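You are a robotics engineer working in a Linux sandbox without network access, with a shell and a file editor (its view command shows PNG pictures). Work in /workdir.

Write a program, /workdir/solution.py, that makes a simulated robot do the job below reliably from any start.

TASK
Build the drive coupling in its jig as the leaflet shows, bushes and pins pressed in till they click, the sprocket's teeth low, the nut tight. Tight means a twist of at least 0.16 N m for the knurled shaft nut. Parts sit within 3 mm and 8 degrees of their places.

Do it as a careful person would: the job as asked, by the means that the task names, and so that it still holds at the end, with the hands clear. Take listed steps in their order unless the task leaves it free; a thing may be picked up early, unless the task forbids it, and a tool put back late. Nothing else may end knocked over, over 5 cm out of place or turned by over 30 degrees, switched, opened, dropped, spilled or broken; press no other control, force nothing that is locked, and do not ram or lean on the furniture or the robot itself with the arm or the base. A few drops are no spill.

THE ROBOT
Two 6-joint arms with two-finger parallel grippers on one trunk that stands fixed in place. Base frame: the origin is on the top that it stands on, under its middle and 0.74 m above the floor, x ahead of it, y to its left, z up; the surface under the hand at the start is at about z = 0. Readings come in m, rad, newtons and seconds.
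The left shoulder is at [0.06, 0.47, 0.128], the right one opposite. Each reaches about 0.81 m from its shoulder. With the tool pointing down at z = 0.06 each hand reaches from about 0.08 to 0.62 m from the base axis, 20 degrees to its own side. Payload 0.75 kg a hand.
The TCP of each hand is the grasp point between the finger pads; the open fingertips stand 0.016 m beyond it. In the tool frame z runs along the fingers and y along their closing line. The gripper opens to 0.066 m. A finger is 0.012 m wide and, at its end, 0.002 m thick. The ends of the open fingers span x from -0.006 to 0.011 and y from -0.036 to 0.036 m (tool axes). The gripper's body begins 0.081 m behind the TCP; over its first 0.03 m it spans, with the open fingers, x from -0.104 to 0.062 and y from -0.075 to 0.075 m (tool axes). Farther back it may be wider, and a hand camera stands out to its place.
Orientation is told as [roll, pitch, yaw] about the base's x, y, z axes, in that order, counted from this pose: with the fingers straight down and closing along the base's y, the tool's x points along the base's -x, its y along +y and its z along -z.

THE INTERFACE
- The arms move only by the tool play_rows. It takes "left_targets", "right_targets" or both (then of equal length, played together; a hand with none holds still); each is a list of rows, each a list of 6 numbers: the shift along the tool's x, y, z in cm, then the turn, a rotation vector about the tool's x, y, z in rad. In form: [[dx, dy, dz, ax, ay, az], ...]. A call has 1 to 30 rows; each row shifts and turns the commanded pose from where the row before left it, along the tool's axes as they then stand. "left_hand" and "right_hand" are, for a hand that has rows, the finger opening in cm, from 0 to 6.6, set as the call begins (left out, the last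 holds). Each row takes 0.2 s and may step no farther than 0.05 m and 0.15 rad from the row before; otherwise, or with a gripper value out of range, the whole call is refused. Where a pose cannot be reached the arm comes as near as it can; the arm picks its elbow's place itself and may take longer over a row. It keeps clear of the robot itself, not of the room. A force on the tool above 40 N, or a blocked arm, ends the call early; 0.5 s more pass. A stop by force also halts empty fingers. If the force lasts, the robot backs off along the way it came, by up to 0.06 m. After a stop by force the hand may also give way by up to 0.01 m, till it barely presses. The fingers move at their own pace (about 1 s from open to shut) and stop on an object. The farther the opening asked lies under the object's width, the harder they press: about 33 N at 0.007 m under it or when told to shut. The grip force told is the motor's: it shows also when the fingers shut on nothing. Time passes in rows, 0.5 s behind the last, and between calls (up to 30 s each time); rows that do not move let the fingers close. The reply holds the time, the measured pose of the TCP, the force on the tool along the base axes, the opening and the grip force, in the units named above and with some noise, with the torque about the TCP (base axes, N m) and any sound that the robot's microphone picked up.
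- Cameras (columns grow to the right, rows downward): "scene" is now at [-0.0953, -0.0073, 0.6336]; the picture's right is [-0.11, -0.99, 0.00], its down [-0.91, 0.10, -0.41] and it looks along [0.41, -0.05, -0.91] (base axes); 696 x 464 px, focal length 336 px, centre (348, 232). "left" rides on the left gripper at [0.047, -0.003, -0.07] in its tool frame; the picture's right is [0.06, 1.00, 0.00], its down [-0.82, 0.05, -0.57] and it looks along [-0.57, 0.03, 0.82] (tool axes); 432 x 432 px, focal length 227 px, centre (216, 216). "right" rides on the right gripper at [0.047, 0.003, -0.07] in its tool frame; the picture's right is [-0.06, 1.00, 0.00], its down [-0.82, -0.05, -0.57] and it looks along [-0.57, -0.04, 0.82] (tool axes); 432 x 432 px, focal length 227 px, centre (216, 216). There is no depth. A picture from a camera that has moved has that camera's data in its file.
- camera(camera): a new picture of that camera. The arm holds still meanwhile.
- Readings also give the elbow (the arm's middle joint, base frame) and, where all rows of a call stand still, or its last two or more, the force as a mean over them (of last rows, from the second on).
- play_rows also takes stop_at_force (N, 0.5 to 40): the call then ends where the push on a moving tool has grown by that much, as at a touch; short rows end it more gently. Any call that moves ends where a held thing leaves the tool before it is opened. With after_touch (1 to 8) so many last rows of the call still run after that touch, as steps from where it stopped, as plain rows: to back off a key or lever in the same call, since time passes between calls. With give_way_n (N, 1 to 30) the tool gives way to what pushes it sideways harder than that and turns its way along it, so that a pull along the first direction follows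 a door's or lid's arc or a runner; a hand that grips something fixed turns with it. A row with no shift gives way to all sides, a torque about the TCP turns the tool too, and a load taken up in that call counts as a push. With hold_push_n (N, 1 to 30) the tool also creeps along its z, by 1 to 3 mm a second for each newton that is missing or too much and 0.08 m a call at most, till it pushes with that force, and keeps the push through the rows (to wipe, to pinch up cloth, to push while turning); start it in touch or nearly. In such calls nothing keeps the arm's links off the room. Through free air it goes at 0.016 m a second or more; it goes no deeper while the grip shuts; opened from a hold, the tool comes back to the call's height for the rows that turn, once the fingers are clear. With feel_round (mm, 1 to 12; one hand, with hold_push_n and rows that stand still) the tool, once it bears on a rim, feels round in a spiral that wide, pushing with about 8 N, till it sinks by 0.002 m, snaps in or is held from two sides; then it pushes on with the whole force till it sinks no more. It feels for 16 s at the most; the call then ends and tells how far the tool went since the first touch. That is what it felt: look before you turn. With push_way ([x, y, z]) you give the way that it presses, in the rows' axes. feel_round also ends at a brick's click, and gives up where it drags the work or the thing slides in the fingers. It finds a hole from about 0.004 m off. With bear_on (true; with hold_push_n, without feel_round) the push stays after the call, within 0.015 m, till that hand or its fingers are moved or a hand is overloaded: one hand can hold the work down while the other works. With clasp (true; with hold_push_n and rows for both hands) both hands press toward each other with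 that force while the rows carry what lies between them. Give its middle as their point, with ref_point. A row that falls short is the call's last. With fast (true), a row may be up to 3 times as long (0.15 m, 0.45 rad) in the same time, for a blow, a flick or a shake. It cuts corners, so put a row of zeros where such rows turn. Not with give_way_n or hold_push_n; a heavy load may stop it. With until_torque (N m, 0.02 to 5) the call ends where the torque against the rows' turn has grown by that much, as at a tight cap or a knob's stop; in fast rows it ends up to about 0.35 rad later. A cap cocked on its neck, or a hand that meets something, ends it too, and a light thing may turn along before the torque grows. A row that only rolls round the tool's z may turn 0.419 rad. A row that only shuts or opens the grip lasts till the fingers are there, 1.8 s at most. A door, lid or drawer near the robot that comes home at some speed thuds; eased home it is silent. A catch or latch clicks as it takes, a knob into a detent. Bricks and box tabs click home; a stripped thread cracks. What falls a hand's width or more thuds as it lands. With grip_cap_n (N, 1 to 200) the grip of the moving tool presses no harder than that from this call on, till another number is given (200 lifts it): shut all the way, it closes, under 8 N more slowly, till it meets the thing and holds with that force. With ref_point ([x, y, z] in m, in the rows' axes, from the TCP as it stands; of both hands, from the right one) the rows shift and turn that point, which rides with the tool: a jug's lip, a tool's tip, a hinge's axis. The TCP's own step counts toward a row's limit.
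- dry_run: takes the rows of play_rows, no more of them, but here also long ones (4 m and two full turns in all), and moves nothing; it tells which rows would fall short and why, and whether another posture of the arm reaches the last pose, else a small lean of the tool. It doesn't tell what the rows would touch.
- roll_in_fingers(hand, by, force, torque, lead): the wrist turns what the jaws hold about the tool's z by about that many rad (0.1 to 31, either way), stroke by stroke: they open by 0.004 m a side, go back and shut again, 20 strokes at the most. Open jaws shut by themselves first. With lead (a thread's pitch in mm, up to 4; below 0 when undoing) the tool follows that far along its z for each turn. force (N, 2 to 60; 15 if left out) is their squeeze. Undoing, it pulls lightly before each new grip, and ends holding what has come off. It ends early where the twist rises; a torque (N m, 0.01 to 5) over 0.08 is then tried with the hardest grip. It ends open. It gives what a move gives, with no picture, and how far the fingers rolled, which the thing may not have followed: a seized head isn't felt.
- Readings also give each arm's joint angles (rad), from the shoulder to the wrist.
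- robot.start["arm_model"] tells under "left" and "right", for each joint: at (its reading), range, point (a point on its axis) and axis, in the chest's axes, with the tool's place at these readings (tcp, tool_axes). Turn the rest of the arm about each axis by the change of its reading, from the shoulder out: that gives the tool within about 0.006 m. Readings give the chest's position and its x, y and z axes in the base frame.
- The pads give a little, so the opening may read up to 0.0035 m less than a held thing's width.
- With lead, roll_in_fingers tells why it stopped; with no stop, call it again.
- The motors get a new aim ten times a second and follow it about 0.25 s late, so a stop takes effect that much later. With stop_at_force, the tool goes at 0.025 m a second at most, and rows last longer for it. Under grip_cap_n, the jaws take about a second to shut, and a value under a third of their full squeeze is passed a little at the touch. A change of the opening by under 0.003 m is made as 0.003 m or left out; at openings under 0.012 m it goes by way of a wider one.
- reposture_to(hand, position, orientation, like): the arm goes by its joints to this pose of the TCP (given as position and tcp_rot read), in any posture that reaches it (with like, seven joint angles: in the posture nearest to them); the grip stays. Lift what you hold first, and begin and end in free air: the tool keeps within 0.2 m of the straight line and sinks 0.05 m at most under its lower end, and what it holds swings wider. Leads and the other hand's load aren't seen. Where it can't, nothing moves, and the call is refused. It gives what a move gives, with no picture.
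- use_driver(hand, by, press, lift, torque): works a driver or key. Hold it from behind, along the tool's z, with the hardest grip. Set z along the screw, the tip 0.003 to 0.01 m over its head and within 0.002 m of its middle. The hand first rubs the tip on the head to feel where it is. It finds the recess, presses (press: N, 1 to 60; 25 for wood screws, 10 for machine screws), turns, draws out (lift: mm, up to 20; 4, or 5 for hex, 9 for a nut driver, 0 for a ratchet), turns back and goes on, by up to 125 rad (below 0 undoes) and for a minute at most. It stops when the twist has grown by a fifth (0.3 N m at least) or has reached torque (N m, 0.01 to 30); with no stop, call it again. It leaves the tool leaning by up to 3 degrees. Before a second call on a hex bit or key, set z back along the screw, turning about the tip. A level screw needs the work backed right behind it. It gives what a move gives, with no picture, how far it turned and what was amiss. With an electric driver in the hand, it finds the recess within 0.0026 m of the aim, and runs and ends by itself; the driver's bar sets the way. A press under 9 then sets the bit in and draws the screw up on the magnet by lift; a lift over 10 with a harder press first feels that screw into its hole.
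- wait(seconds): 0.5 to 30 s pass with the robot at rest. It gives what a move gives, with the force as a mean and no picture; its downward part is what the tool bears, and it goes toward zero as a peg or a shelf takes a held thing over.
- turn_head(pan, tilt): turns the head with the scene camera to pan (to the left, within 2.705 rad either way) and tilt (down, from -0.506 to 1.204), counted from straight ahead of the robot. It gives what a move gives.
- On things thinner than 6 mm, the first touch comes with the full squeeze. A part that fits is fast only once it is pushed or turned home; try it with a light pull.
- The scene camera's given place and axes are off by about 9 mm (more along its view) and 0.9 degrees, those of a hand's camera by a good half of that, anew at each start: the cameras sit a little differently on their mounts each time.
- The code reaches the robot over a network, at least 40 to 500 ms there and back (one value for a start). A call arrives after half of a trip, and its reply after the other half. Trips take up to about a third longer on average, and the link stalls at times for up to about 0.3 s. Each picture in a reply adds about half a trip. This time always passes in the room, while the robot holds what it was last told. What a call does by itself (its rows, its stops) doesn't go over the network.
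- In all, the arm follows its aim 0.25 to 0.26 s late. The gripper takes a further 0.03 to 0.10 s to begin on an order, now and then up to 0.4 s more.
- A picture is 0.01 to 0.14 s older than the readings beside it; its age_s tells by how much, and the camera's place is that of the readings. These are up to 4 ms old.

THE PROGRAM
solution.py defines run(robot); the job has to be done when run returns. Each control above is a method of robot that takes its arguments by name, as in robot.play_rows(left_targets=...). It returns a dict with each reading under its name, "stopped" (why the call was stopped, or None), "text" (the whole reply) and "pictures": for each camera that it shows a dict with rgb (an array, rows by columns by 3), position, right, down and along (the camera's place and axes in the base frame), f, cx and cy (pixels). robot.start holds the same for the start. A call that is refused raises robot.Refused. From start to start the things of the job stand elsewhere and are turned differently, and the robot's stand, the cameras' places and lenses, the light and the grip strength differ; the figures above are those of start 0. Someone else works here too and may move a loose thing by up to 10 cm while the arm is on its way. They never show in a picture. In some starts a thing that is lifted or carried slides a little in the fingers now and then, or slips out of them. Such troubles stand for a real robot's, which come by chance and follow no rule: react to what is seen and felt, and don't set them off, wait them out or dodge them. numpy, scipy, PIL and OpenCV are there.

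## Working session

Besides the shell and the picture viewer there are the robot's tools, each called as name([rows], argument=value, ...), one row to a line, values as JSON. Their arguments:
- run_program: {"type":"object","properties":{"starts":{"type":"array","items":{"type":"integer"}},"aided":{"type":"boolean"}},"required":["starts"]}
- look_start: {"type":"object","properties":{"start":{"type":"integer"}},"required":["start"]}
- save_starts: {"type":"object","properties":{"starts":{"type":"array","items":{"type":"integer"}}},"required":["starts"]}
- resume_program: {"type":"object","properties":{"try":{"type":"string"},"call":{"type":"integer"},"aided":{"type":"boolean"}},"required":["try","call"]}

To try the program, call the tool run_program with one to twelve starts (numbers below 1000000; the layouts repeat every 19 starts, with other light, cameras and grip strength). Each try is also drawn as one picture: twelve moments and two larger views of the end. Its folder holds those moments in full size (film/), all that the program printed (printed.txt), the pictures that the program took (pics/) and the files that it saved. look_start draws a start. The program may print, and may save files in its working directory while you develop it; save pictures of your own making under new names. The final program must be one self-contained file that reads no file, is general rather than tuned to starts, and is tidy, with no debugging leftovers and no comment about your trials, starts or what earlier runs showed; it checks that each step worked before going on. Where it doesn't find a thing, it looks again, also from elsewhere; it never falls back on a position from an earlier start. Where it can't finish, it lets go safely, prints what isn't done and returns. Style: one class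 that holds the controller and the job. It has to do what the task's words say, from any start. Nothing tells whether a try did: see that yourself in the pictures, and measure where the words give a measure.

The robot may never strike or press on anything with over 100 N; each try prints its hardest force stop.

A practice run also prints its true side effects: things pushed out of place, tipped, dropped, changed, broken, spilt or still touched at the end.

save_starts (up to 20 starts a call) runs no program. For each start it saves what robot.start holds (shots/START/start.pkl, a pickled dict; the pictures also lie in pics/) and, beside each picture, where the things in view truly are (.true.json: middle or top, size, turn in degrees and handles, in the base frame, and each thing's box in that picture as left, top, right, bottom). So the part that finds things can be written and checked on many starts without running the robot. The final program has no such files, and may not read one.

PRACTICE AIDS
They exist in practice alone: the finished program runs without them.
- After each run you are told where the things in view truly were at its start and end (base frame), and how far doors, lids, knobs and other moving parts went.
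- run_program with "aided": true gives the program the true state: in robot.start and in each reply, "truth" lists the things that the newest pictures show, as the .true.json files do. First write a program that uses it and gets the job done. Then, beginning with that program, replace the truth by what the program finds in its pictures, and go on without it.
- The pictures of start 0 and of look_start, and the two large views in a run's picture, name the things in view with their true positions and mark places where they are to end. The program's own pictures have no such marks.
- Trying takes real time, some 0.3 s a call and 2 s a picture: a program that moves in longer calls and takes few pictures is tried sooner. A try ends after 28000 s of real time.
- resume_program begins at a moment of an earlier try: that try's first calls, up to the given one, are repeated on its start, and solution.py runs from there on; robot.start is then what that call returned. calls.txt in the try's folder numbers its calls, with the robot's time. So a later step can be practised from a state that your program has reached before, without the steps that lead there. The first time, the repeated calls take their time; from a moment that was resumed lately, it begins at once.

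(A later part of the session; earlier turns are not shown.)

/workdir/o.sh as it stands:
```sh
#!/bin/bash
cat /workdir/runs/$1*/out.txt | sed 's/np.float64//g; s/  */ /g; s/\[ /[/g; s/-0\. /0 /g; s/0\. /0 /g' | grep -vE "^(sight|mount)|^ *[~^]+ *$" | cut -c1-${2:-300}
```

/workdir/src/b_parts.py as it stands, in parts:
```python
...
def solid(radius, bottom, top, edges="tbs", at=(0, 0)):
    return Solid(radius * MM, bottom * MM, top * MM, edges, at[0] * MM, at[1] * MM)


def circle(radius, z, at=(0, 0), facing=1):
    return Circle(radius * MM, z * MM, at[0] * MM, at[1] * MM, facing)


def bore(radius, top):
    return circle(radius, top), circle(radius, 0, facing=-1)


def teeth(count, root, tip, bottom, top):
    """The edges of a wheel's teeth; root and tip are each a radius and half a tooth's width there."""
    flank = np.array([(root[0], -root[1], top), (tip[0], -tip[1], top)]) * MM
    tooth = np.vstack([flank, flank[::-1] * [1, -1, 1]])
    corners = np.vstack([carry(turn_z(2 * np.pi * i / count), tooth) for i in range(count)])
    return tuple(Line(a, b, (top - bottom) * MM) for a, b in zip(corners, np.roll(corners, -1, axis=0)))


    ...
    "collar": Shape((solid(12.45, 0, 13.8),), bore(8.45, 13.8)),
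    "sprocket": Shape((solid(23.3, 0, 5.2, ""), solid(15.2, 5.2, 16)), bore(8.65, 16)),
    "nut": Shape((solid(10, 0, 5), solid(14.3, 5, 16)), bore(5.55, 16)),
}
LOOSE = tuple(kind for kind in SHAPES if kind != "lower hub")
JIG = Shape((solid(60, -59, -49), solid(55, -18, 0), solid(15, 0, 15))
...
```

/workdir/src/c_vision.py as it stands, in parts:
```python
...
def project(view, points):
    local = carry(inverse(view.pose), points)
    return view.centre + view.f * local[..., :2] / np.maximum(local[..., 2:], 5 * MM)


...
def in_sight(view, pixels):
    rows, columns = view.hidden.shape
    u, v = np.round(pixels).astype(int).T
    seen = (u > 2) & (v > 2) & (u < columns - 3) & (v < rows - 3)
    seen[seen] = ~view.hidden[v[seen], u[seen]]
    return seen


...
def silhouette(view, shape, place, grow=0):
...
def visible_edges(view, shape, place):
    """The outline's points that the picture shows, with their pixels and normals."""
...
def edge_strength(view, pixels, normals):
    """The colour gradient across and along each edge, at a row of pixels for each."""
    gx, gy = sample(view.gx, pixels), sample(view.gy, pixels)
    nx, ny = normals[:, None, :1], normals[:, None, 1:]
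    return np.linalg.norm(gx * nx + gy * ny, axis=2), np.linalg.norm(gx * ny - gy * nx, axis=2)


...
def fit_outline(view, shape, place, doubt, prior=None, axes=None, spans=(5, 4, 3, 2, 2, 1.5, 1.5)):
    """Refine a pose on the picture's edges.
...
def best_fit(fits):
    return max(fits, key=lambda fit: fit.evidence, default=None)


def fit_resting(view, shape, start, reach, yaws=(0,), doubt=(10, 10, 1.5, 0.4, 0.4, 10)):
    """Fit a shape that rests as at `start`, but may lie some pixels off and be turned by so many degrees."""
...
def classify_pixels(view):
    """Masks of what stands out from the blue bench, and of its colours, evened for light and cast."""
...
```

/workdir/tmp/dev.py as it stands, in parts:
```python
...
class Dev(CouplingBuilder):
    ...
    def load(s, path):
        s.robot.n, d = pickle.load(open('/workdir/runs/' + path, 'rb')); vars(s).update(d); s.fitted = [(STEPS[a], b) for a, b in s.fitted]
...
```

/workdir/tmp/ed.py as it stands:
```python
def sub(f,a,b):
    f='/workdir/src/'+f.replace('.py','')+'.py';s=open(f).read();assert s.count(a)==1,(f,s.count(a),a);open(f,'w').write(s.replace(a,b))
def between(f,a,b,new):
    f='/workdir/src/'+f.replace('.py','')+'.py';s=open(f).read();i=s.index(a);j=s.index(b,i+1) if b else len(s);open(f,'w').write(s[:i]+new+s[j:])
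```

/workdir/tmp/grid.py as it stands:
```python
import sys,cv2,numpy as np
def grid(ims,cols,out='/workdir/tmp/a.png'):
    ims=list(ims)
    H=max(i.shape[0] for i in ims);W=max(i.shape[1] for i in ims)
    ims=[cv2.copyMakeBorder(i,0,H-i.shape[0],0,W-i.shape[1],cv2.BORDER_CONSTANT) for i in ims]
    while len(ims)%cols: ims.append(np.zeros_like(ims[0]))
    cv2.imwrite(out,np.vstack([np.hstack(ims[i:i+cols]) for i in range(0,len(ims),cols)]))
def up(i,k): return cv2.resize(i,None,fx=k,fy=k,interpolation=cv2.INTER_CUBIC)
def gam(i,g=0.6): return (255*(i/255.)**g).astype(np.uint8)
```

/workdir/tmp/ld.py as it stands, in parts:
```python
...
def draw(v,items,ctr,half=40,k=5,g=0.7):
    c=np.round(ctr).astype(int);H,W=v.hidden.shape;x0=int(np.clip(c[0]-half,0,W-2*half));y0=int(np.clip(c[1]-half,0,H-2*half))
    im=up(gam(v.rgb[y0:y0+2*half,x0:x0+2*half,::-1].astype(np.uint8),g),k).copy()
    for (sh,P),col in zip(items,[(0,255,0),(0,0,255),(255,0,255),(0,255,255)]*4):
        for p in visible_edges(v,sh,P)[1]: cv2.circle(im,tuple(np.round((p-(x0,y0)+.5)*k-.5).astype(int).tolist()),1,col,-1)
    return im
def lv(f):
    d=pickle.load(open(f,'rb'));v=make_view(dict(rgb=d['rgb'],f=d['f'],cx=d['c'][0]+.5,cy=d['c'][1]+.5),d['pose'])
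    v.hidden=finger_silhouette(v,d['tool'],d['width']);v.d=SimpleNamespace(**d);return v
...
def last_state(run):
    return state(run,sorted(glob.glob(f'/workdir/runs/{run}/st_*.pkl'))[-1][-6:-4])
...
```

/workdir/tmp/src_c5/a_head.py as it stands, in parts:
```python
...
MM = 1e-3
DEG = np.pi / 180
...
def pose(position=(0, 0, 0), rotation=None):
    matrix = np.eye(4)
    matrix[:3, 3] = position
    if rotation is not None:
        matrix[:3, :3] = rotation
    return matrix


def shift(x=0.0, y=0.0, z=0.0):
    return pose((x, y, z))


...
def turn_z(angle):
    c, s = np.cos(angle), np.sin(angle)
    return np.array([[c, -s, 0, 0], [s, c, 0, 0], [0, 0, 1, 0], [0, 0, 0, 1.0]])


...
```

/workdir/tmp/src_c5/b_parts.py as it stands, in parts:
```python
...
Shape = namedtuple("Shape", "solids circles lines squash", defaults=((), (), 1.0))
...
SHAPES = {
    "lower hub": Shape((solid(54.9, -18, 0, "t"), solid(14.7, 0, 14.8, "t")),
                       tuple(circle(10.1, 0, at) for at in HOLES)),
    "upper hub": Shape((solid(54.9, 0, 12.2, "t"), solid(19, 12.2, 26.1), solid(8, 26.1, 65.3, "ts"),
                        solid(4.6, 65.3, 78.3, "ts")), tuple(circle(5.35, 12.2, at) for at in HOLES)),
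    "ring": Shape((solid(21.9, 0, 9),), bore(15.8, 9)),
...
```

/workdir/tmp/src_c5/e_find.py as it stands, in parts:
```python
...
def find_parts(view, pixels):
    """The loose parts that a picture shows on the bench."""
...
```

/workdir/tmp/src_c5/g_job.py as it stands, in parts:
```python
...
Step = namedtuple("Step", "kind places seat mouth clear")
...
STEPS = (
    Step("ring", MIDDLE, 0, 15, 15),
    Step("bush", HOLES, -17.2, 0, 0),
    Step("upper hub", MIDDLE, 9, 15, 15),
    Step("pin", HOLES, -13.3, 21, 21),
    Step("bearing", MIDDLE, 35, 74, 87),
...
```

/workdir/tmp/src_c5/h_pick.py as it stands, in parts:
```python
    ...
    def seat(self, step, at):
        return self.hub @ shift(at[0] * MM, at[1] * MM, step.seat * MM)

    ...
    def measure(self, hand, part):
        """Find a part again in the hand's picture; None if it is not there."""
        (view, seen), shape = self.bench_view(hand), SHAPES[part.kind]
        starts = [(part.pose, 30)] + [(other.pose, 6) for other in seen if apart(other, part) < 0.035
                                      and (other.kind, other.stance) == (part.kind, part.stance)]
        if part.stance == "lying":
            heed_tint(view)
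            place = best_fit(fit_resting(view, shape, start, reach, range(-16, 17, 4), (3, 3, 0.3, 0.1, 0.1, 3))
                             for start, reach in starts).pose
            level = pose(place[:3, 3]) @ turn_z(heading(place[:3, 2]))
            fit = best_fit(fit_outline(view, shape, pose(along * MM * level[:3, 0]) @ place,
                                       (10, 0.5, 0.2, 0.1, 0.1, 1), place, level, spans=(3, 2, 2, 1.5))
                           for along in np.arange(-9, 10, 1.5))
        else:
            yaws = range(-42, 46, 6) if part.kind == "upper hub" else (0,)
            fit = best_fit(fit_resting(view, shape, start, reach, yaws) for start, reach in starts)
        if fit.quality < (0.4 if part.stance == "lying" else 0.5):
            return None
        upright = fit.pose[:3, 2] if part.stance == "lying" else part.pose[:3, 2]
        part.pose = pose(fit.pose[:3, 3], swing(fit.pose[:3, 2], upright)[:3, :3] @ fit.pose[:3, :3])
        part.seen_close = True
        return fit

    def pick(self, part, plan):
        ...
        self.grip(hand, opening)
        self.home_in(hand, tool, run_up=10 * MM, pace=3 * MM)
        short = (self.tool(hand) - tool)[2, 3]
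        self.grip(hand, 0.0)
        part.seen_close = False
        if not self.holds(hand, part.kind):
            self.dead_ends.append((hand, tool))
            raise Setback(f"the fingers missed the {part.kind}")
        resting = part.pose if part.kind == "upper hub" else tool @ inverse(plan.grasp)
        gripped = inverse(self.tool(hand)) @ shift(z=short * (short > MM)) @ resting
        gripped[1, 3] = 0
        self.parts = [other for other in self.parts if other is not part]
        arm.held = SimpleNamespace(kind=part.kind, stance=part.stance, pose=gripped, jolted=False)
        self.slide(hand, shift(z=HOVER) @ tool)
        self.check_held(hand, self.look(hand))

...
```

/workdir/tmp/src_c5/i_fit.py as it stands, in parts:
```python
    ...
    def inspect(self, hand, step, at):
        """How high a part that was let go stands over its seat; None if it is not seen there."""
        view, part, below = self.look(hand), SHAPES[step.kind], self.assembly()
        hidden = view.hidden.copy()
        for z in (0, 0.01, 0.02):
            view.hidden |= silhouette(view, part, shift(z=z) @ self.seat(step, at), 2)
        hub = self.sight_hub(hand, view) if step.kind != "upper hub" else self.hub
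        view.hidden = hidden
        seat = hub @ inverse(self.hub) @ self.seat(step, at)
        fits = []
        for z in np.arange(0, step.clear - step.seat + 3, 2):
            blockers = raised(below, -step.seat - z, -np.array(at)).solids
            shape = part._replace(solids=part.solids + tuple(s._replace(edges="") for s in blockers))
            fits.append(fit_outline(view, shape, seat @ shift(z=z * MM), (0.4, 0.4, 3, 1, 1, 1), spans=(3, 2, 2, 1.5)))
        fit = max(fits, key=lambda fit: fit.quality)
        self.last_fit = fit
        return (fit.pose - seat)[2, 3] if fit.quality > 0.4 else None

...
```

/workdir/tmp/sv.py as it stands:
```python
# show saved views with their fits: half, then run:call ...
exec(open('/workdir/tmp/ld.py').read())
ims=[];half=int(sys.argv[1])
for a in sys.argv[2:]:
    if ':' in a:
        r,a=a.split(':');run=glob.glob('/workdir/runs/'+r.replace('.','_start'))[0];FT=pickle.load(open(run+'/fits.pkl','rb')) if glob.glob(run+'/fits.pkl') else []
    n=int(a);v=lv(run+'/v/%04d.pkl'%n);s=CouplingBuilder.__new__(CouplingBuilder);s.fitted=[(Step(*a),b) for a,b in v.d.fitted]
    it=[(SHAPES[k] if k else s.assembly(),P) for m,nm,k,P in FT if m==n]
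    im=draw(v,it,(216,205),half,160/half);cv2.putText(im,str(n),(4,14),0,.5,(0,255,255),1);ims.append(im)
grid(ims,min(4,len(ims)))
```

```bash
cd /workdir; cat > tmp/e1.py <<'E'
exec(open('/workdir/tmp/ed.py').read())
sub('b_parts','''    "sprocket": Shape((solid(23.3, 0, 5.2, ""), solid(15.2, 5.2, 16)), bore(8.65, 16)),
''','''    "sprocket": Shape((solid(25, 0, 5.2, ""), solid(15.4, 5.2, 16, "t")), (circle(8.65, 16),),
                      teeth(17, (23.3, 3.5), (28.2, 1.1), 2.8, 5.2)),
''')
sub('b_parts','''LOOSE = tuple(''','''YAWS = {"upper hub": range(-42, 46, 6), "sprocket": range(-9, 12, 3)}
LOOSE = tuple(''')
sub('h_pick','''            yaws = range(-42, 46, 6) if part.kind == "upper hub" else (0,)
            fit = best_fit(fit_resting(view, shape, start, reach, yaws) for start, reach in starts)
''','''            fit = best_fit(fit_resting(view, shape, start, reach, YAWS.get(part.kind, (0,))) for start, reach in starts)
''')
sub('h_pick','''part.pose if part.kind == "upper hub" else tool''','''part.pose if part.kind in YAWS else tool''')
sub('i_fit','''            fits.append(fit_outline(view, shape, seat @ shift(z=z * MM), (0.4, 0.4, 3, 1, 1, 1), spans=(3, 2, 2, 1.5)))
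''','''            fits += [fit_outline(view, shape, seat @ shift(z=z * MM) @ turn_z(yaw * DEG), (0.4, 0.4, 3, 1, 1, 1),
                                 spans=(3, 2, 2, 1.5)) for yaw in (YAWS[step.kind] if part.lines else (0,))]
''')
E
python3 tmp/e1.py
cat > tmp/q3.py <<'E'
exec(open('/workdir/tmp/ld.py').read())
kind=sys.argv[1];ims=[]
for run in sorted(glob.glob('runs/028_start*')):
    FT=[f for f in pickle.load(open(run+'/fits.pkl','rb')) if f[2]==kind and f[1]=='inspect']
    for n,nm,k,P in FT[:1]:
        v=lv(run+'/v/%04d.pkl'%n);s=last_state(run[5:]);s.fitted=[(Step(*a),b) for a,b in v.d.fitted];s.hub=v.d.hub;s.look=lambda h:v
        for a in s.arms.values(): a.held=None
        step=[x for x in STEPS if x.kind==kind][0];r=s.inspect(v.d.hand,step,(0,0))
        print(run[5:],n,'old %.1f'%((P-s.seat(step,(0,0)))[2,3]*1e3),'q %.2f'%s.last_fit.quality,r and round(r*1e3,1))
        ims.append(draw(v,[(SHAPES[kind],s.last_fit.pose)],project(v,s.last_fit.pose[:3,3]),60,2.6))
grid(ims,4)
E
python3 tmp/q3.py sprocket; cp tmp/a.png tmp/b.png; python3 tmp/q3.py nut
```

```text
028_start1 764 old 3.0 q 0.78 -3.0
028_start10 723 old -0.1 q 0.80 -1.3
028_start11 786 old 1.9 q 0.86 -1.1
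028_start17 784 old 3.9 q 0.82 -1.9
028_start18 823 old 1.0 q 0.84 -2.6
028_start2 708 old -2.4 q 0.82 -5.3
028_start4 762 old 2.8 q 0.76 -4.1
028_start6 878 old 4.0 q 0.83 -1.1
028_start7 788 old 0.8 q 0.92 -1.7
028_start9 788 old -0.8 q 0.88 -2.9
028_start1 962 old 0.4 q 0.76 -0.2
028_start10 928 old 1.4 q 0.79 1.2
028_start11 978 old 2.3 q 0.75 2.1
028_start17 1015 old 1.2 q 0.71 2.4
028_start18 1011 old 2.0 q 0.83 2.0
028_start2 912 old 1.2 q 0.78 1.4
028_start4 986 old 0.4 q 0.78 0.8
028_start6 1067 old -0.1 q 0.72 1.3
028_start7 992 old 1.8 q 0.80 1.9
028_start9 1009 old 0.6 q 0.78 1.1
```

View /workdir/tmp/a.png

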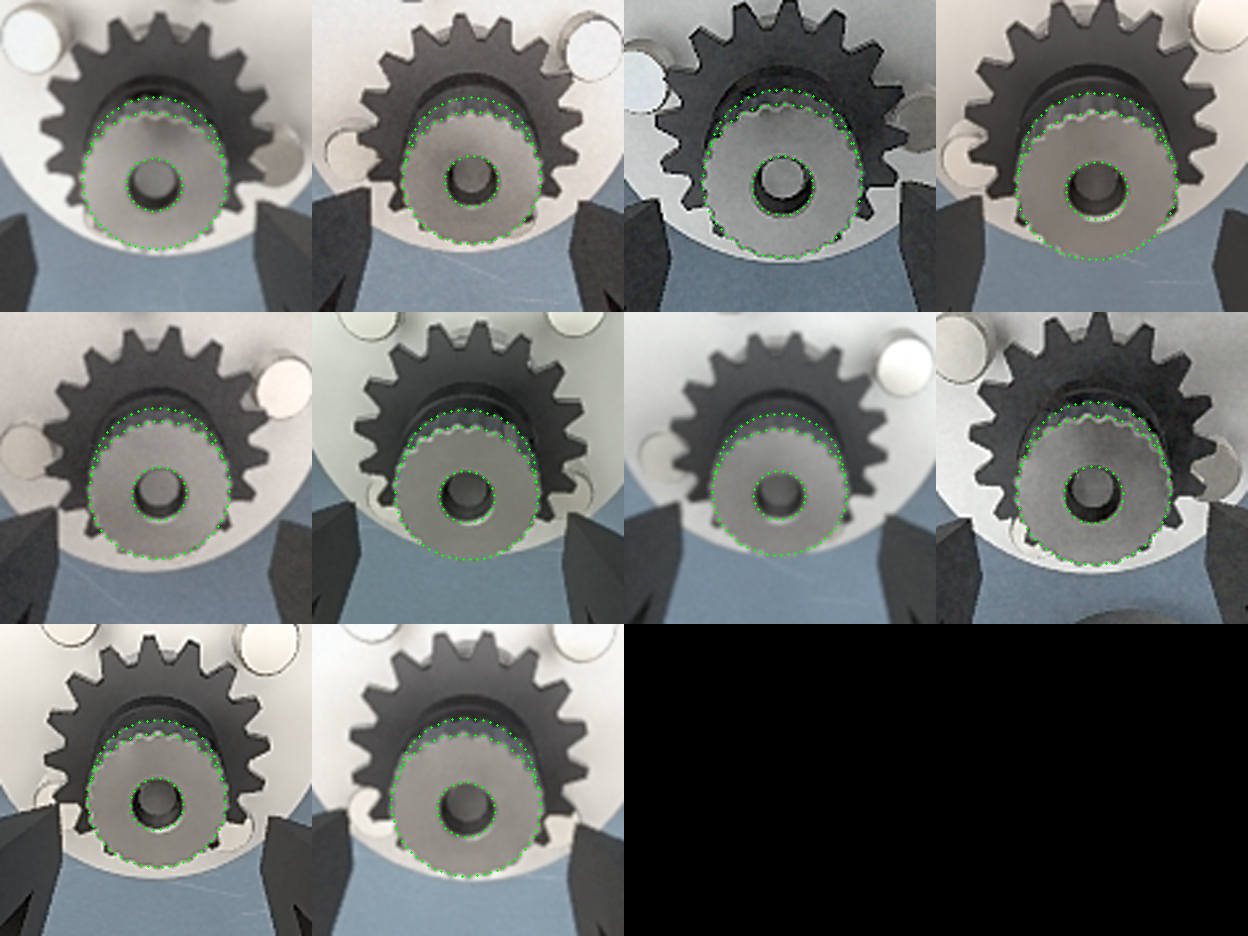

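```bash
cd /workdir; cat > tmp/q2.py <<'E'
exec(open('/workdir/tmp/ld.py').read())
V=[]
sh=SHAPES['sprocket'];step=STEPS[6]
for run in sorted(glob.glob('runs/028_start*')):
    F=pickle.load(open(run+'/fits.pkl','rb'))
    for n,nm,k,P in [f for f in F if f[2]=='sprocket' and f[1]=='measure'][:2]:
        v=lv(run+'/v/%04d.pkl'%n);f=fit_resting(v,sh,pose((*P[:2,3],0)),8,range(-9,12,3));V.append((v,f.pose,0.,1.,'b'))
    for n,nm,k,P in [f for f in F if f[2]=='sprocket' and f[1]=='inspect'][:1]:
        v=lv(run+'/v/%04d.pkl'%n);H=[f[3] for f in F if f[0]==n and f[1]=='hub'][0]@shift(z=.06)
        v.hidden|=silhouette(v,Shape((solid(8,0,15),solid(4.6,15,28))),H,2)
        f=best_fit(fit_outline(v,sh,H@turn_z(y*DEG),(1,1,3,1,1,2)) for y in range(-9,12,3));V.append((v,f.pose,H[2,3],.5,'h'))
def mk(p): return Shape((solid(25,0,p[5],""),solid(p[6],p[5],16,"t")),(circle(p[7],16),),teeth(17,p[0:2],p[2:4],p[4],p[5]))
p=np.array([23.3,3.5,28.2,1.1,2.8,5.2,15.4,8.65])
def sc(p,pr=False):
    out=[];zs=[]
    for v,Q,z,sd,t in V:
        f=fit_outline(v,mk(p),Q,(3,3,5,.5,.5,3),spans=(2,1.5,1.5));_,px,nm=visible_edges(v,mk(p),f.pose)
        a,b=edge_strength(v,px[:,None],nm);out.append(np.mean(a/(a+.02)));zs.append((f.pose[2,3]-z)*1e3)
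    zs=np.array(zs);h=np.array([x[4]=='h' for x in V])
    if pr: print(zs[h].round(1),zs[~h].round(1))
    return np.mean(out)-.004*(zs[h].mean()**2+.5*zs[~h].mean()**2)
best=sc(p,1)
for st in (.5,.25,.12):
    D=list(np.eye(8))+[np.array([.8,0,1,0,0,0,.5,.3]),np.array([0,0,0,0,1,1,0,0])]
    for u in D[::-1]:
        for d in (st,-st):
            while True:
                q=p+d*u;s=sc(q)
                if s>best+1e-4: best,p=s,q
                else: break
    print(best,p);sc(p,1)
E
python3 tmp/q2.py
```

```text
[-3.4 -1.3 -1.4 -2.1 -2.9 -5.1 -4.6 -1.6 -1.9 -3. ] [-0.1  0.  -1.3 -1.4  1.8  1.9  1.9  1.4  0.8  0.7 -1.4 -1.  -0.6 -0.6 -0.1  0.2  1.   1.2 -0.3  0.3 -1.3 -1.6]
0.7275692159189544 [23.8   3.5  28.2   1.1   2.3   3.7  15.4   8.65]
[-2.1  0.3 -0.5 -0.9 -1.6 -4.8 -3.5 -0.6 -0.9 -1.9] [ 1.1  1.   0.2 -0.   2.7  3.2  3.3  2.8  1.8  1.7 -0.8  0.   0.5  0.5  0.7  1.1  1.7  2.   0.4  1.3 -0.5 -0.5]
0.7282987476898363 [23.8   3.5  28.2   1.1   2.55  3.2  15.4   8.65]
[-1.4  1.   0.1 -0.3 -1.1 -4.4 -2.5 -0.  -0.3 -1.4] [ 1.9  1.6  1.   0.5  3.2  3.7  3.9  3.5  2.4  2.2 -0.3  0.5  1.   1.1  1.2  1.6  2.2  2.5  0.9  1.9  0.   0.1]
0.7304162722915939 [23.8   3.5  28.2   1.1   2.79  3.32 15.28  8.65]
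[-1.4  1.2  0.1 -0.4 -1.  -4.3 -2.6 -0.  -0.3 -1.3] [ 1.7  1.6  0.8  0.5  3.3  3.7  3.7  3.4  2.4  2.1 -0.4  0.4  1.   1.   1.3  1.6  2.2  2.5  1.   1.8  0.1  0. ]
```

```bash
cd /workdir; sed -i 's/solid(25, 0, 5.2, ""), solid(15.4, 5.2, 16, "t")/solid(25, 0, 4.2, ""), solid(15.4, 4.2, 16, "t")/; s/teeth(17, (23.3, 3.5), (28.2, 1.1), 2.8, 5.2)/teeth(17, (23.7, 3.5), (28.2, 1.1), 2.4, 4.2)/' src/b_parts.py; ./o.sh 028_start6 200 | grep -B8 -A28 "held 322"; ./o.sh 028_start9 200 | grep -B4 -A14 "HOME 673"; ls runs/028_start6/v | tr '\n' ' ' | cut -c1-700; python3 tmp/sv.py 200 028.14:401 550 028.6:310 312 322 324 339 349 028.9:664 666 2>&1 | tail -1
```

```text
 inspect 290 q 0.93 rise 1.2 [-0.2 -0.5 1.6 0.4 0.2 0 ]
 [303 play_rows] heard: snap
 press 305 7:(2 1.6 F4) 14:(2 1.3 F14) 20:(1 1.1 F21) 25:(1 0.2 F27) 0:(1 0.5 F0) ['snap']
== 05 call 305
## upper hub left cost 0.0 lean 0 [0.09 0.12] ov 0.97 cpu 0.2
 measure 310 q 0.86 [-0.2 1. -0.5 14.2]
 measure 312 q 0.87 [0 -0.1 0.5 0 ]
 grip 320 0.0152 33.0 tip z 28.8
 held 322 q 0.14 [-27.3 1.1 -11.6 0.2 -45.1 0.4]
 held 324 q 0.16 [-22.9 -0.6 -8.8 0.3 -41.9 -0.5]
 HOME 336 False 11 (-0.3 -0.7 26.7 F-2,12,-7) (-0.1 -0.7 26.6 F-1,4,-0) (-0.3 -0.9 26.5 F-3,14,-4) (-0.3 -1.0 26.4 F-3,15,-3) (-0.7 -1.6 26.1 F0,-1,4) (-0.7 -1.6 26.1 F-1,4,2)
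 feel 336 12 (-0.3 -0.9 29.0 F-4) (-0.3 -1.0 28.9 F-3) (-0.7 -1.6 28.6 F4) (-0.7 -1.6 28.6 F2) w 0.0152 lean 2.6
Setback: the hand is held up.
 PUT BACK 337
 held 339 q 0.20 [-20.4 -0.5 -8.1 -0.3 -41.1 -0.8]
## upper hub left cost 0.0 lean 0 [0.2 0.21] ov 0.97 cpu 0.2
 measure 349 FAIL [0.2 0.21]
Setback: the upper hub is not where it was.
## upper hub left cost 0.0 lean 0 [0.24 0.29] ov 0.96 cpu 0.1
 measure 357 q 0.94 [2.2 -0.3 0.3 42.6]
 measure 359 q 0.93 [-0.5 0 -0.1 -0.1]
 grip 367 0.0152 32.6 tip z 29.0
 held 369 q 0.72 [0.1 0.1 -0.3 -0.1 -0.9 -0.7]
 held 371 q 0.61 [-0.1 0.1 2.7 -0.3 -0.1 1.6]
 feel 385 14 (-0.1 1.9 1.3 F-7) (-0.4 -0.5 1.4 F-4) (0.4 0.6 -1.1 F-5) (0.1 0.4 -3.7 F-2) w 0.0152 lean 0.3
 sink 389 4 (0.3 -0.0 0.8 F5) (0.4 -0.1 0.8 F8) (0.3 -0.0 0.6 F10) (0.3 0.1 0.6 F-3) w 0.0152 lean 0.2
 inspect 393 q 0.74 rise 0.1 [0.5 0.4 0.1 0.6 -0.3 -3.4]
== 06 call 393
## pin right cost 0.8 lean 0 [0.12 -0.28] ov 0.74 ('put', array([0.22, 0.07])) cpu 15.6
 measure 398 q 0.62 [-1.4 3.4 0 2.2]
 measure 400 q 0.64 [-0.1 -0.1 0 0.3]
 grip 407 0.0155 33.3 tip z 2.3
 held 409 q 0.58 [1. 1.1 -2.9 0 3.2 1.5]
== 06 call 414
## pin left cost 1.0 lean 30 [0.26 0.05] ov 0.79 cpu 0.6
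 measure 420 q 0.80 [-2.2 1.4 0 0.7]
 measure 422 q 0.61 [-0.2 0 0.1 -0.2]
== 11 call 658
## collar left cost 2.7 lean 0 [0.46 0.06] ov 0.89 cpu 0.2
 measure 664 q 0.95 [-14. -1. -1.3 0 ]
 measure 666 q 0.90 [0.4 0.1 0.6 0 ]
 HOME 673 False 6 (1.9 -4.3 30.0 F1,2,17) (0.4 -5.4 28.7 F-4,7,20) (-0.4 -3.9 28.1 F-3,5,20) (0.3 -5.5 28.6 F3,-2,25) (4.0 -3.4 32.0 F-10,9,3) (2.5 -2.2 31.2 F-10,10,4)
Setback: the hand is held up.
## collar left cost 1.9 lean 15 [0.45 0.06] ov 0.89 cpu 5.0
 measure 682 q 0.97 [-0.7 -0.3 -0.5 0 ]
 measure 684 q 0.96 [0.5 -0.1 0.7 0 ]
 grip 694 0.0234 33.3 tip z 2.2
 held 696 q 0.97 [-0.5 0.1 -0.5 0.1 -2. -0.5]
 held 698 q 0.89 [-0.2 -0.1 0.6 0 0.2 -0.1]
 hub 698 q 0.79 [0 0.5 -0.4 0 0 0 ]
 feel 712 14 (-0.1 -0.3 -0.7 F-1) (0.7 -0.7 -4.2 F-1) (0.6 -0.8 -5.2 F1) (0.3 -0.5 -8.1 F-0) w 0.0234 lean 0.4
 sink 717 5 (0.3 -0.8 12.2 F2) (0.3 -0.7 6.8 F3) (0.8 -0.3 1.5 F4) (0.7 -0.4 -0.8 F5) w 0.0234 lean 0.1
 hub 721 q 0.75 [0.1 0.4 -0.7 0.1 0 -0.1]
 inspect 721 q 0.76 rise -0.0 [0.2 0.4 -0.7 0.1 -0.9 0 ]
== 12 call 721
## sprocket right cost 0.2 lean 0 [0.43 -0.41] ov 0.89 ('put', array([0.2 , -0.02])) cpu 5.0
0009.pkl 0012.pkl 0014.pkl 0017.pkl 0019.pkl 0022.pkl 0026.pkl 0028.pkl 0031.pkl 0033.pkl 0036.pkl 0039.pkl 0044.pkl 0046.pkl 0056.pkl 0058.pkl 0081.pkl 0086.pkl 0088.pkl 0097.pkl 0099.pkl 0121.pkl 0139.pkl 0141.pkl 0152.pkl 0154.pkl 0174.pkl 0192.pkl 0194.pkl 0203.pkl 0205.pkl 0230.pkl 0252.pkl 0254.pkl 0265.pkl 0267.pkl 0290.pkl 0310.pkl 0312.pkl 0322.pkl 0324.pkl 0339.pkl 0349.pkl 0357.pkl 0359.pkl 0369.pkl 0371.pkl 0393.pkl 0398.pkl 0400.pkl 0409.pkl 0420.pkl 0422.pkl 0432.pkl 0434.pkl 0436.pkl 0454.pkl 0456.pkl 0474.pkl 0476.pkl 0500.pkl 0519.pkl 0521.pkl 0531.pkl 0543.pkl 0545.pkl 0556.pkl 0559.pkl 0561.pkl 0582.pkl 0598.pkl 0600.pkl 0615.pkl 0628.pkl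 0630.pkl 0641.pkl 0643.pkl 0645.pk
```

View /workdir/tmp/a.png

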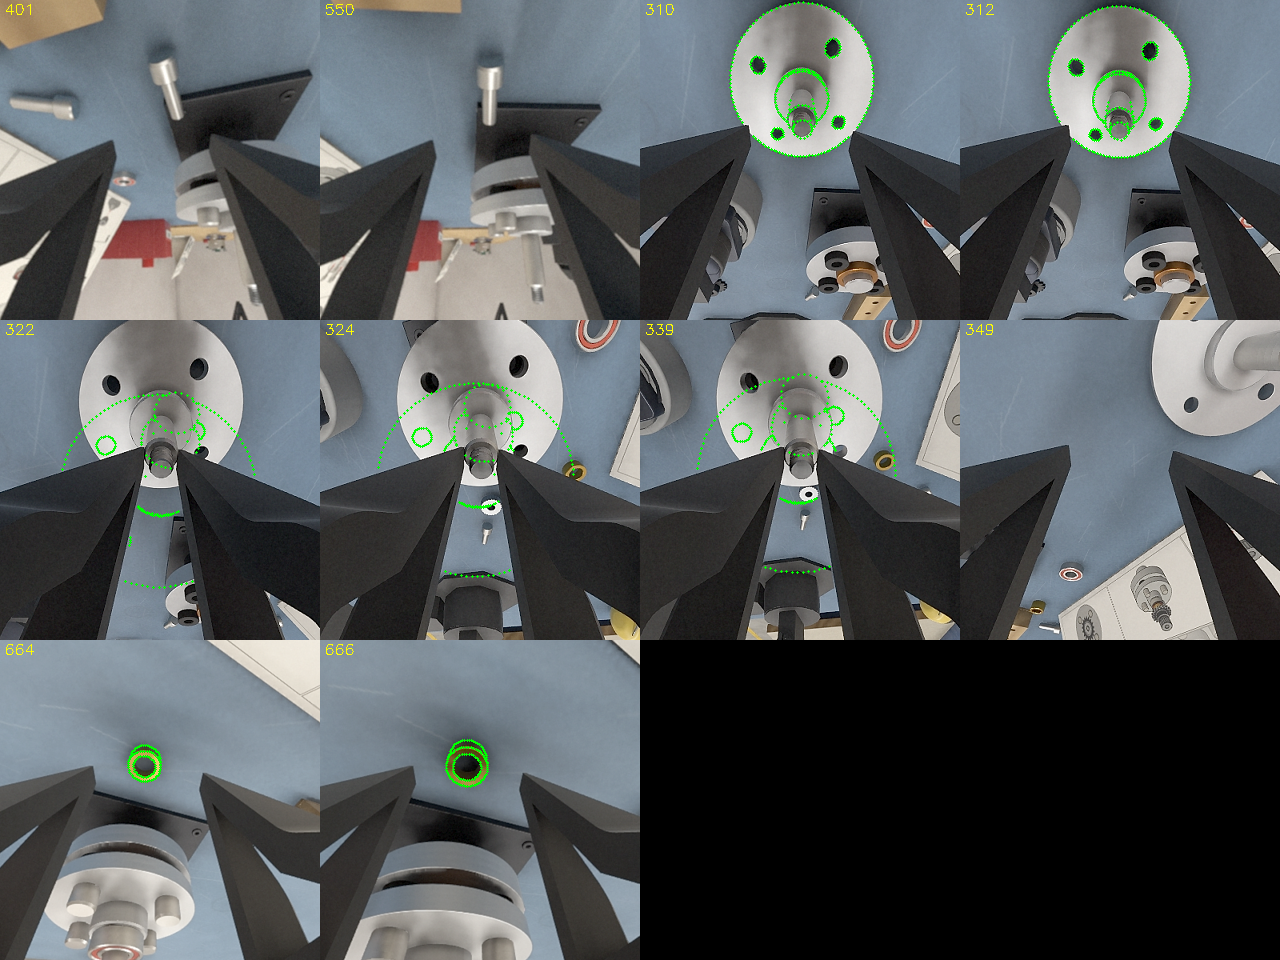

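```bash
cd /workdir; cat > tmp/q4.py <<'E'
exec(open('/workdir/tmp/ld.py').read())
run=sys.argv[1];a,b=map(int,sys.argv[2:4]);X=np.array([float(x) for x in sys.argv[4:6]]+[0.007]);ims=[]
for f in sorted(glob.glob(f'runs/{run}/v/*.pkl')):
    n=int(f[-8:-4])
    if not a<=n<=b: continue
    v=lv(f);p=project(v,X)
    if not in_sight(v,p[None])[0] or np.linalg.norm(v.pose[:2,3]-X[:2])>.25: continue
    ps=[q for q in find_parts(v,classify_pixels(v)) if np.linalg.norm(q.pose[:2,3]-X[:2])<.05]
    print(n,v.d.hand,v.pose[:3,3],[(q.kind,round(q.overlap,2),q.whole) for q in ps])
    im=draw(v,[(SHAPES[q.kind],q.pose) for q in ps],p,80,2);m=classify_pixels(v).thing;v.rgb=np.dstack([m*255.]*3)
    ims+=[im,draw(v,[],p,80,2)]
grid(ims[:12],4)
E
python3 tmp/q4.py 028_start3 600 815 0.509 -0.305
```

```text
655 right [ 0.38 -0.25  0.19] [('pin', np.float64(0.89), np.False_)]
708 right [ 0.38 -0.25  0.19] [('pin', np.float64(0.89), np.False_)]
760 right [ 0.38 -0.25  0.19] [('pin', np.float64(0.9), np.False_)]
812 right [ 0.38 -0.25  0.19] [('pin', np.float64(0.89), np.True_)]
```

View /workdir/tmp/a.png

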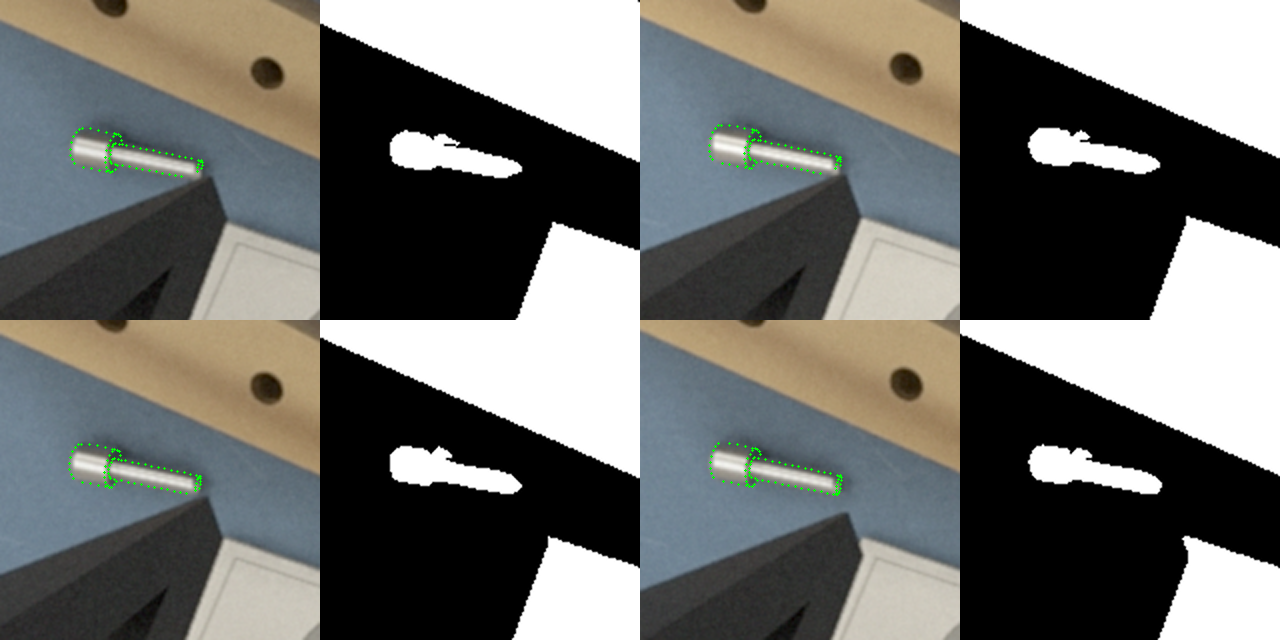

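```bash
cd /workdir; ls runs/028_start10; sed -n '880,884p' runs/028_start10/calls.txt | cut -c1-300; cat tmp/u6.py | head -20; ls tmp/x*.py; cat tmp/x3.py
```

```text
calls.txt
film
film.png
fits.pkl
out.txt
pics
printed.txt
solution.py
st_01.pkl
st_02.pkl
st_03.pkl
st_04.pkl
st_05.pkl
st_06.pkl
st_07.pkl
st_08.pkl
st_09.pkl
st_10.pkl
st_11.pkl
st_12.pkl
st_13.pkl
st_14.pkl
v
880 1531.3 s play_rows
881 1532.5 s play_rows
882 1533.8 s play_rows
883 1535.0 s play_rows
884 1536.3 s play_rows
exec(open('/workdir/tmp/ld.py').read())
f=sorted(glob.glob(sys.argv[1]+'/pics/*scene.png'))[int(sys.argv[2]) if len(sys.argv)>2 else -1];j=json.load(open(f[:-3]+'json'));print(f,list(j))
j=j.get('camera',j);p=dict(j,rgb=cv2.imread(f)[...,::-1])
v=make_view(p,told_pose(p));k=classify_pixels(v);ft=find_hub(v,k)
v.hidden=silhouette(v,JIG,ft.pose,1);k=classify_pixels(v);im=p['rgb'][...,::-1].copy();im2=im.copy();im2[k.thing]=im2[k.thing]//2+np.uint8([0,127,0]);im2[v.hidden]//=2
im2=up(im2,2).copy()
for g in find_parts(v,k):
    c=(project(v,g.pose[:3,3])*2).astype(int);cv2.putText(im2,'%s %.2f'%(g.kind,g.overlap),(int(c[0])+12,int(c[1])),0,.5,(255,255,255),1)
grid([im2[160:720,200:1200]],1)
tmp/x1.py
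tmp/x2.py
tmp/x3.py
tmp/x4.py
tmp/x5.py
tmp/x6.py
tmp/x7.py
def foot(s,h): return s.tool(h)@s.arms[h].held.pose
def choose(s,step):
    O=[]
    ats=[a for a in step.places if (step,a) not in s.fitted]
    for part in s.parts:
        if part.kind!=step.kind: continue
        for h in HANDS:
            for i,(tilt,p) in enumerate(s.bench_plans(h,part.kind,part.stance,part.pose,s.obstacles(part),GRIPS[part.kind].leans).items()):
                for at in ats: O.append((p.cost+s.seat_plan(h,step,at,p.grasp).cost+2*GRIPS[part.kind].leans.index(tilt)-part.overlap*10,part,p,at,tilt))
    return min(O,key=lambda o:o[0])
def align(s,h,step,at):
    a=s.arms[h]; depth=(step.mouth-step.seat)*MM
    p=s.seat_plan(h,step,at,inverse(a.held.pose)); rel=inverse(s.hub)@p.tool@a.held.pose
    s.travel(h,shift(z=depth+.011)@p.tool); v=s.look(h); s.check_held(h,v); hub=s.sight_hub(h,v).pose
    seat=hub@rel; T=seat@inverse(a.held.pose); pt=a.held.pose[:3,3]
    def rep(t): print(t,s.robot.n,'foot',tw(inverse(seat)@foot(s,h)).round(1),'F',s.reply[h+'_wrist_force'],'w',s.width(h))
    s.slide(h,shift(z=depth+.004)@T); s.settle(h,shift(z=depth+.003)@T,pt); rep(' aligned')
    return T,depth,rep
def push(s,h,force,n=5,**k):
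    way=(s.tool(h)[:3,:3].T@-UP).tolist()
    s.reply=s.robot.play_rows(**{h+'_targets':[[0]*6]*n},hold_push_n=force,push_way=way,**k)
def run(robot):
    s = Dev(resumed(robot)); s.load('012_start0/st_p0.pkl')
    try:
        for i,step in enumerate([STEPS[1]]*4,1):
            s.survey(); c,part,p,at,tilt=choose(s,step); h=p.hand; print('##',step.kind,h,tilt,round(c,2),part.pose[:3,3]); s.tag=step.kind
            try: s.pick(part,p)
            except Setback as e:
                print(e); s.slide(h,shift(z=.03)@s.tool(h),**{h+'_hand':6}); s.survey(); c,part,p,at,tilt=choose(s,step); h=p.hand; s.pick(part,p)
            T,depth,rep=align(s,h,step,at)
            if i in (0,1,2):
                s.slide(h,shift(z=depth-.006)@T,pace=.003); rep(' in6'); s.slide(h,T,pace=.004); rep(' seat')
                push(s,h,10 if i==0 else 25,10); rep(' pushed')
            else: push(s,h,25,feel_round=3); rep(' felt')
            s.look(h); s.take_aim(h); rep(' relaxed'); s.arms[h].held=None
            s.grip(h,(GRIPS[step.kind].width+7)*MM); s.slide(h,shift(z=.035)@s.tool(h)); s.fitted.append((step,at)); s.sight_hub(h,s.look(h)); s.save('p%d'%i)
    except Exception: print(traceback.format_exc())
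```

```bash
cd /workdir; for f in runs/0*/out.txt; do awk -v f=$f '/^##/{h=$2" "$3} /left the tool/&&/play_rows/{print f, h, $0}' $f; done | cut -c1-130 | uniq; grep -h "heard" runs/02[4-8]*/out.txt | sed 's/.*heard/heard/' | sort | uniq -c
```

```text
runs/021_start2/out.txt bush left    [88 play_rows] stopped in row 1 (left hand): the held thing left the tool; the commanded pose
runs/021_start2/out.txt bush left    [105 play_rows] stopped in row 1 (left hand): the held thing left the tool; the commanded pos
runs/021_start2/out.txt bush left    [123 play_rows] stopped in row 1 (left hand): the held thing left the tool; the commanded pos
runs/021_start2/out.txt bush left    [140 play_rows] stopped in row 1 (left hand): the held thing left the tool; the commanded pos
runs/025_start5/out.txt nut left    [931 play_rows] stopped in row 3 (left hand): the held thing left the tool; the commanded pose
runs/026_start0/out.txt pin right    [582 play_rows] stopped in row 5 (right hand): the held thing left the tool; the commanded po
runs/026_start8/out.txt pin right    [335 play_rows] stopped in row 5 (right hand): the held thing left the tool; the commanded po
runs/026_start8/out.txt bearing left    [603 play_rows] stopped in row 5 (left hand): the held thing left the tool; the commanded 
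runs/028_start18/out.txt ring left    [57 play_rows] stopped in row 5 (left hand): the held thing left the tool; the commanded pos
runs/028_start18/out.txt ring left    [76 play_rows] stopped in row 5 (left hand): the held thing left the tool; the commanded pos
runs/028_start18/out.txt pin left    [632 play_rows] stopped in row 5 (left hand): the held thing left the tool; the commanded pos
      1 heard: pop stops so far: 1, the hardest at 56 N stopped in row 1 (right hand): the force on the tool passed its limit at 56 N (the readings are from after the stop); the commanded pose is now the measured one
      1 heard: pop stops so far: 2, the hardest at 56 N stopped in row 1 (right hand): the force on the tool passed its limit at 52 N (the readings are from after the stop); the commanded pose is now the measured one
      1 heard: pop, pop, pop
    197 heard: snap
      2 heard: snap stops so far: 1, the hardest at 40 N
      2 heard: snap stops so far: 2, the hardest at 56 N
```

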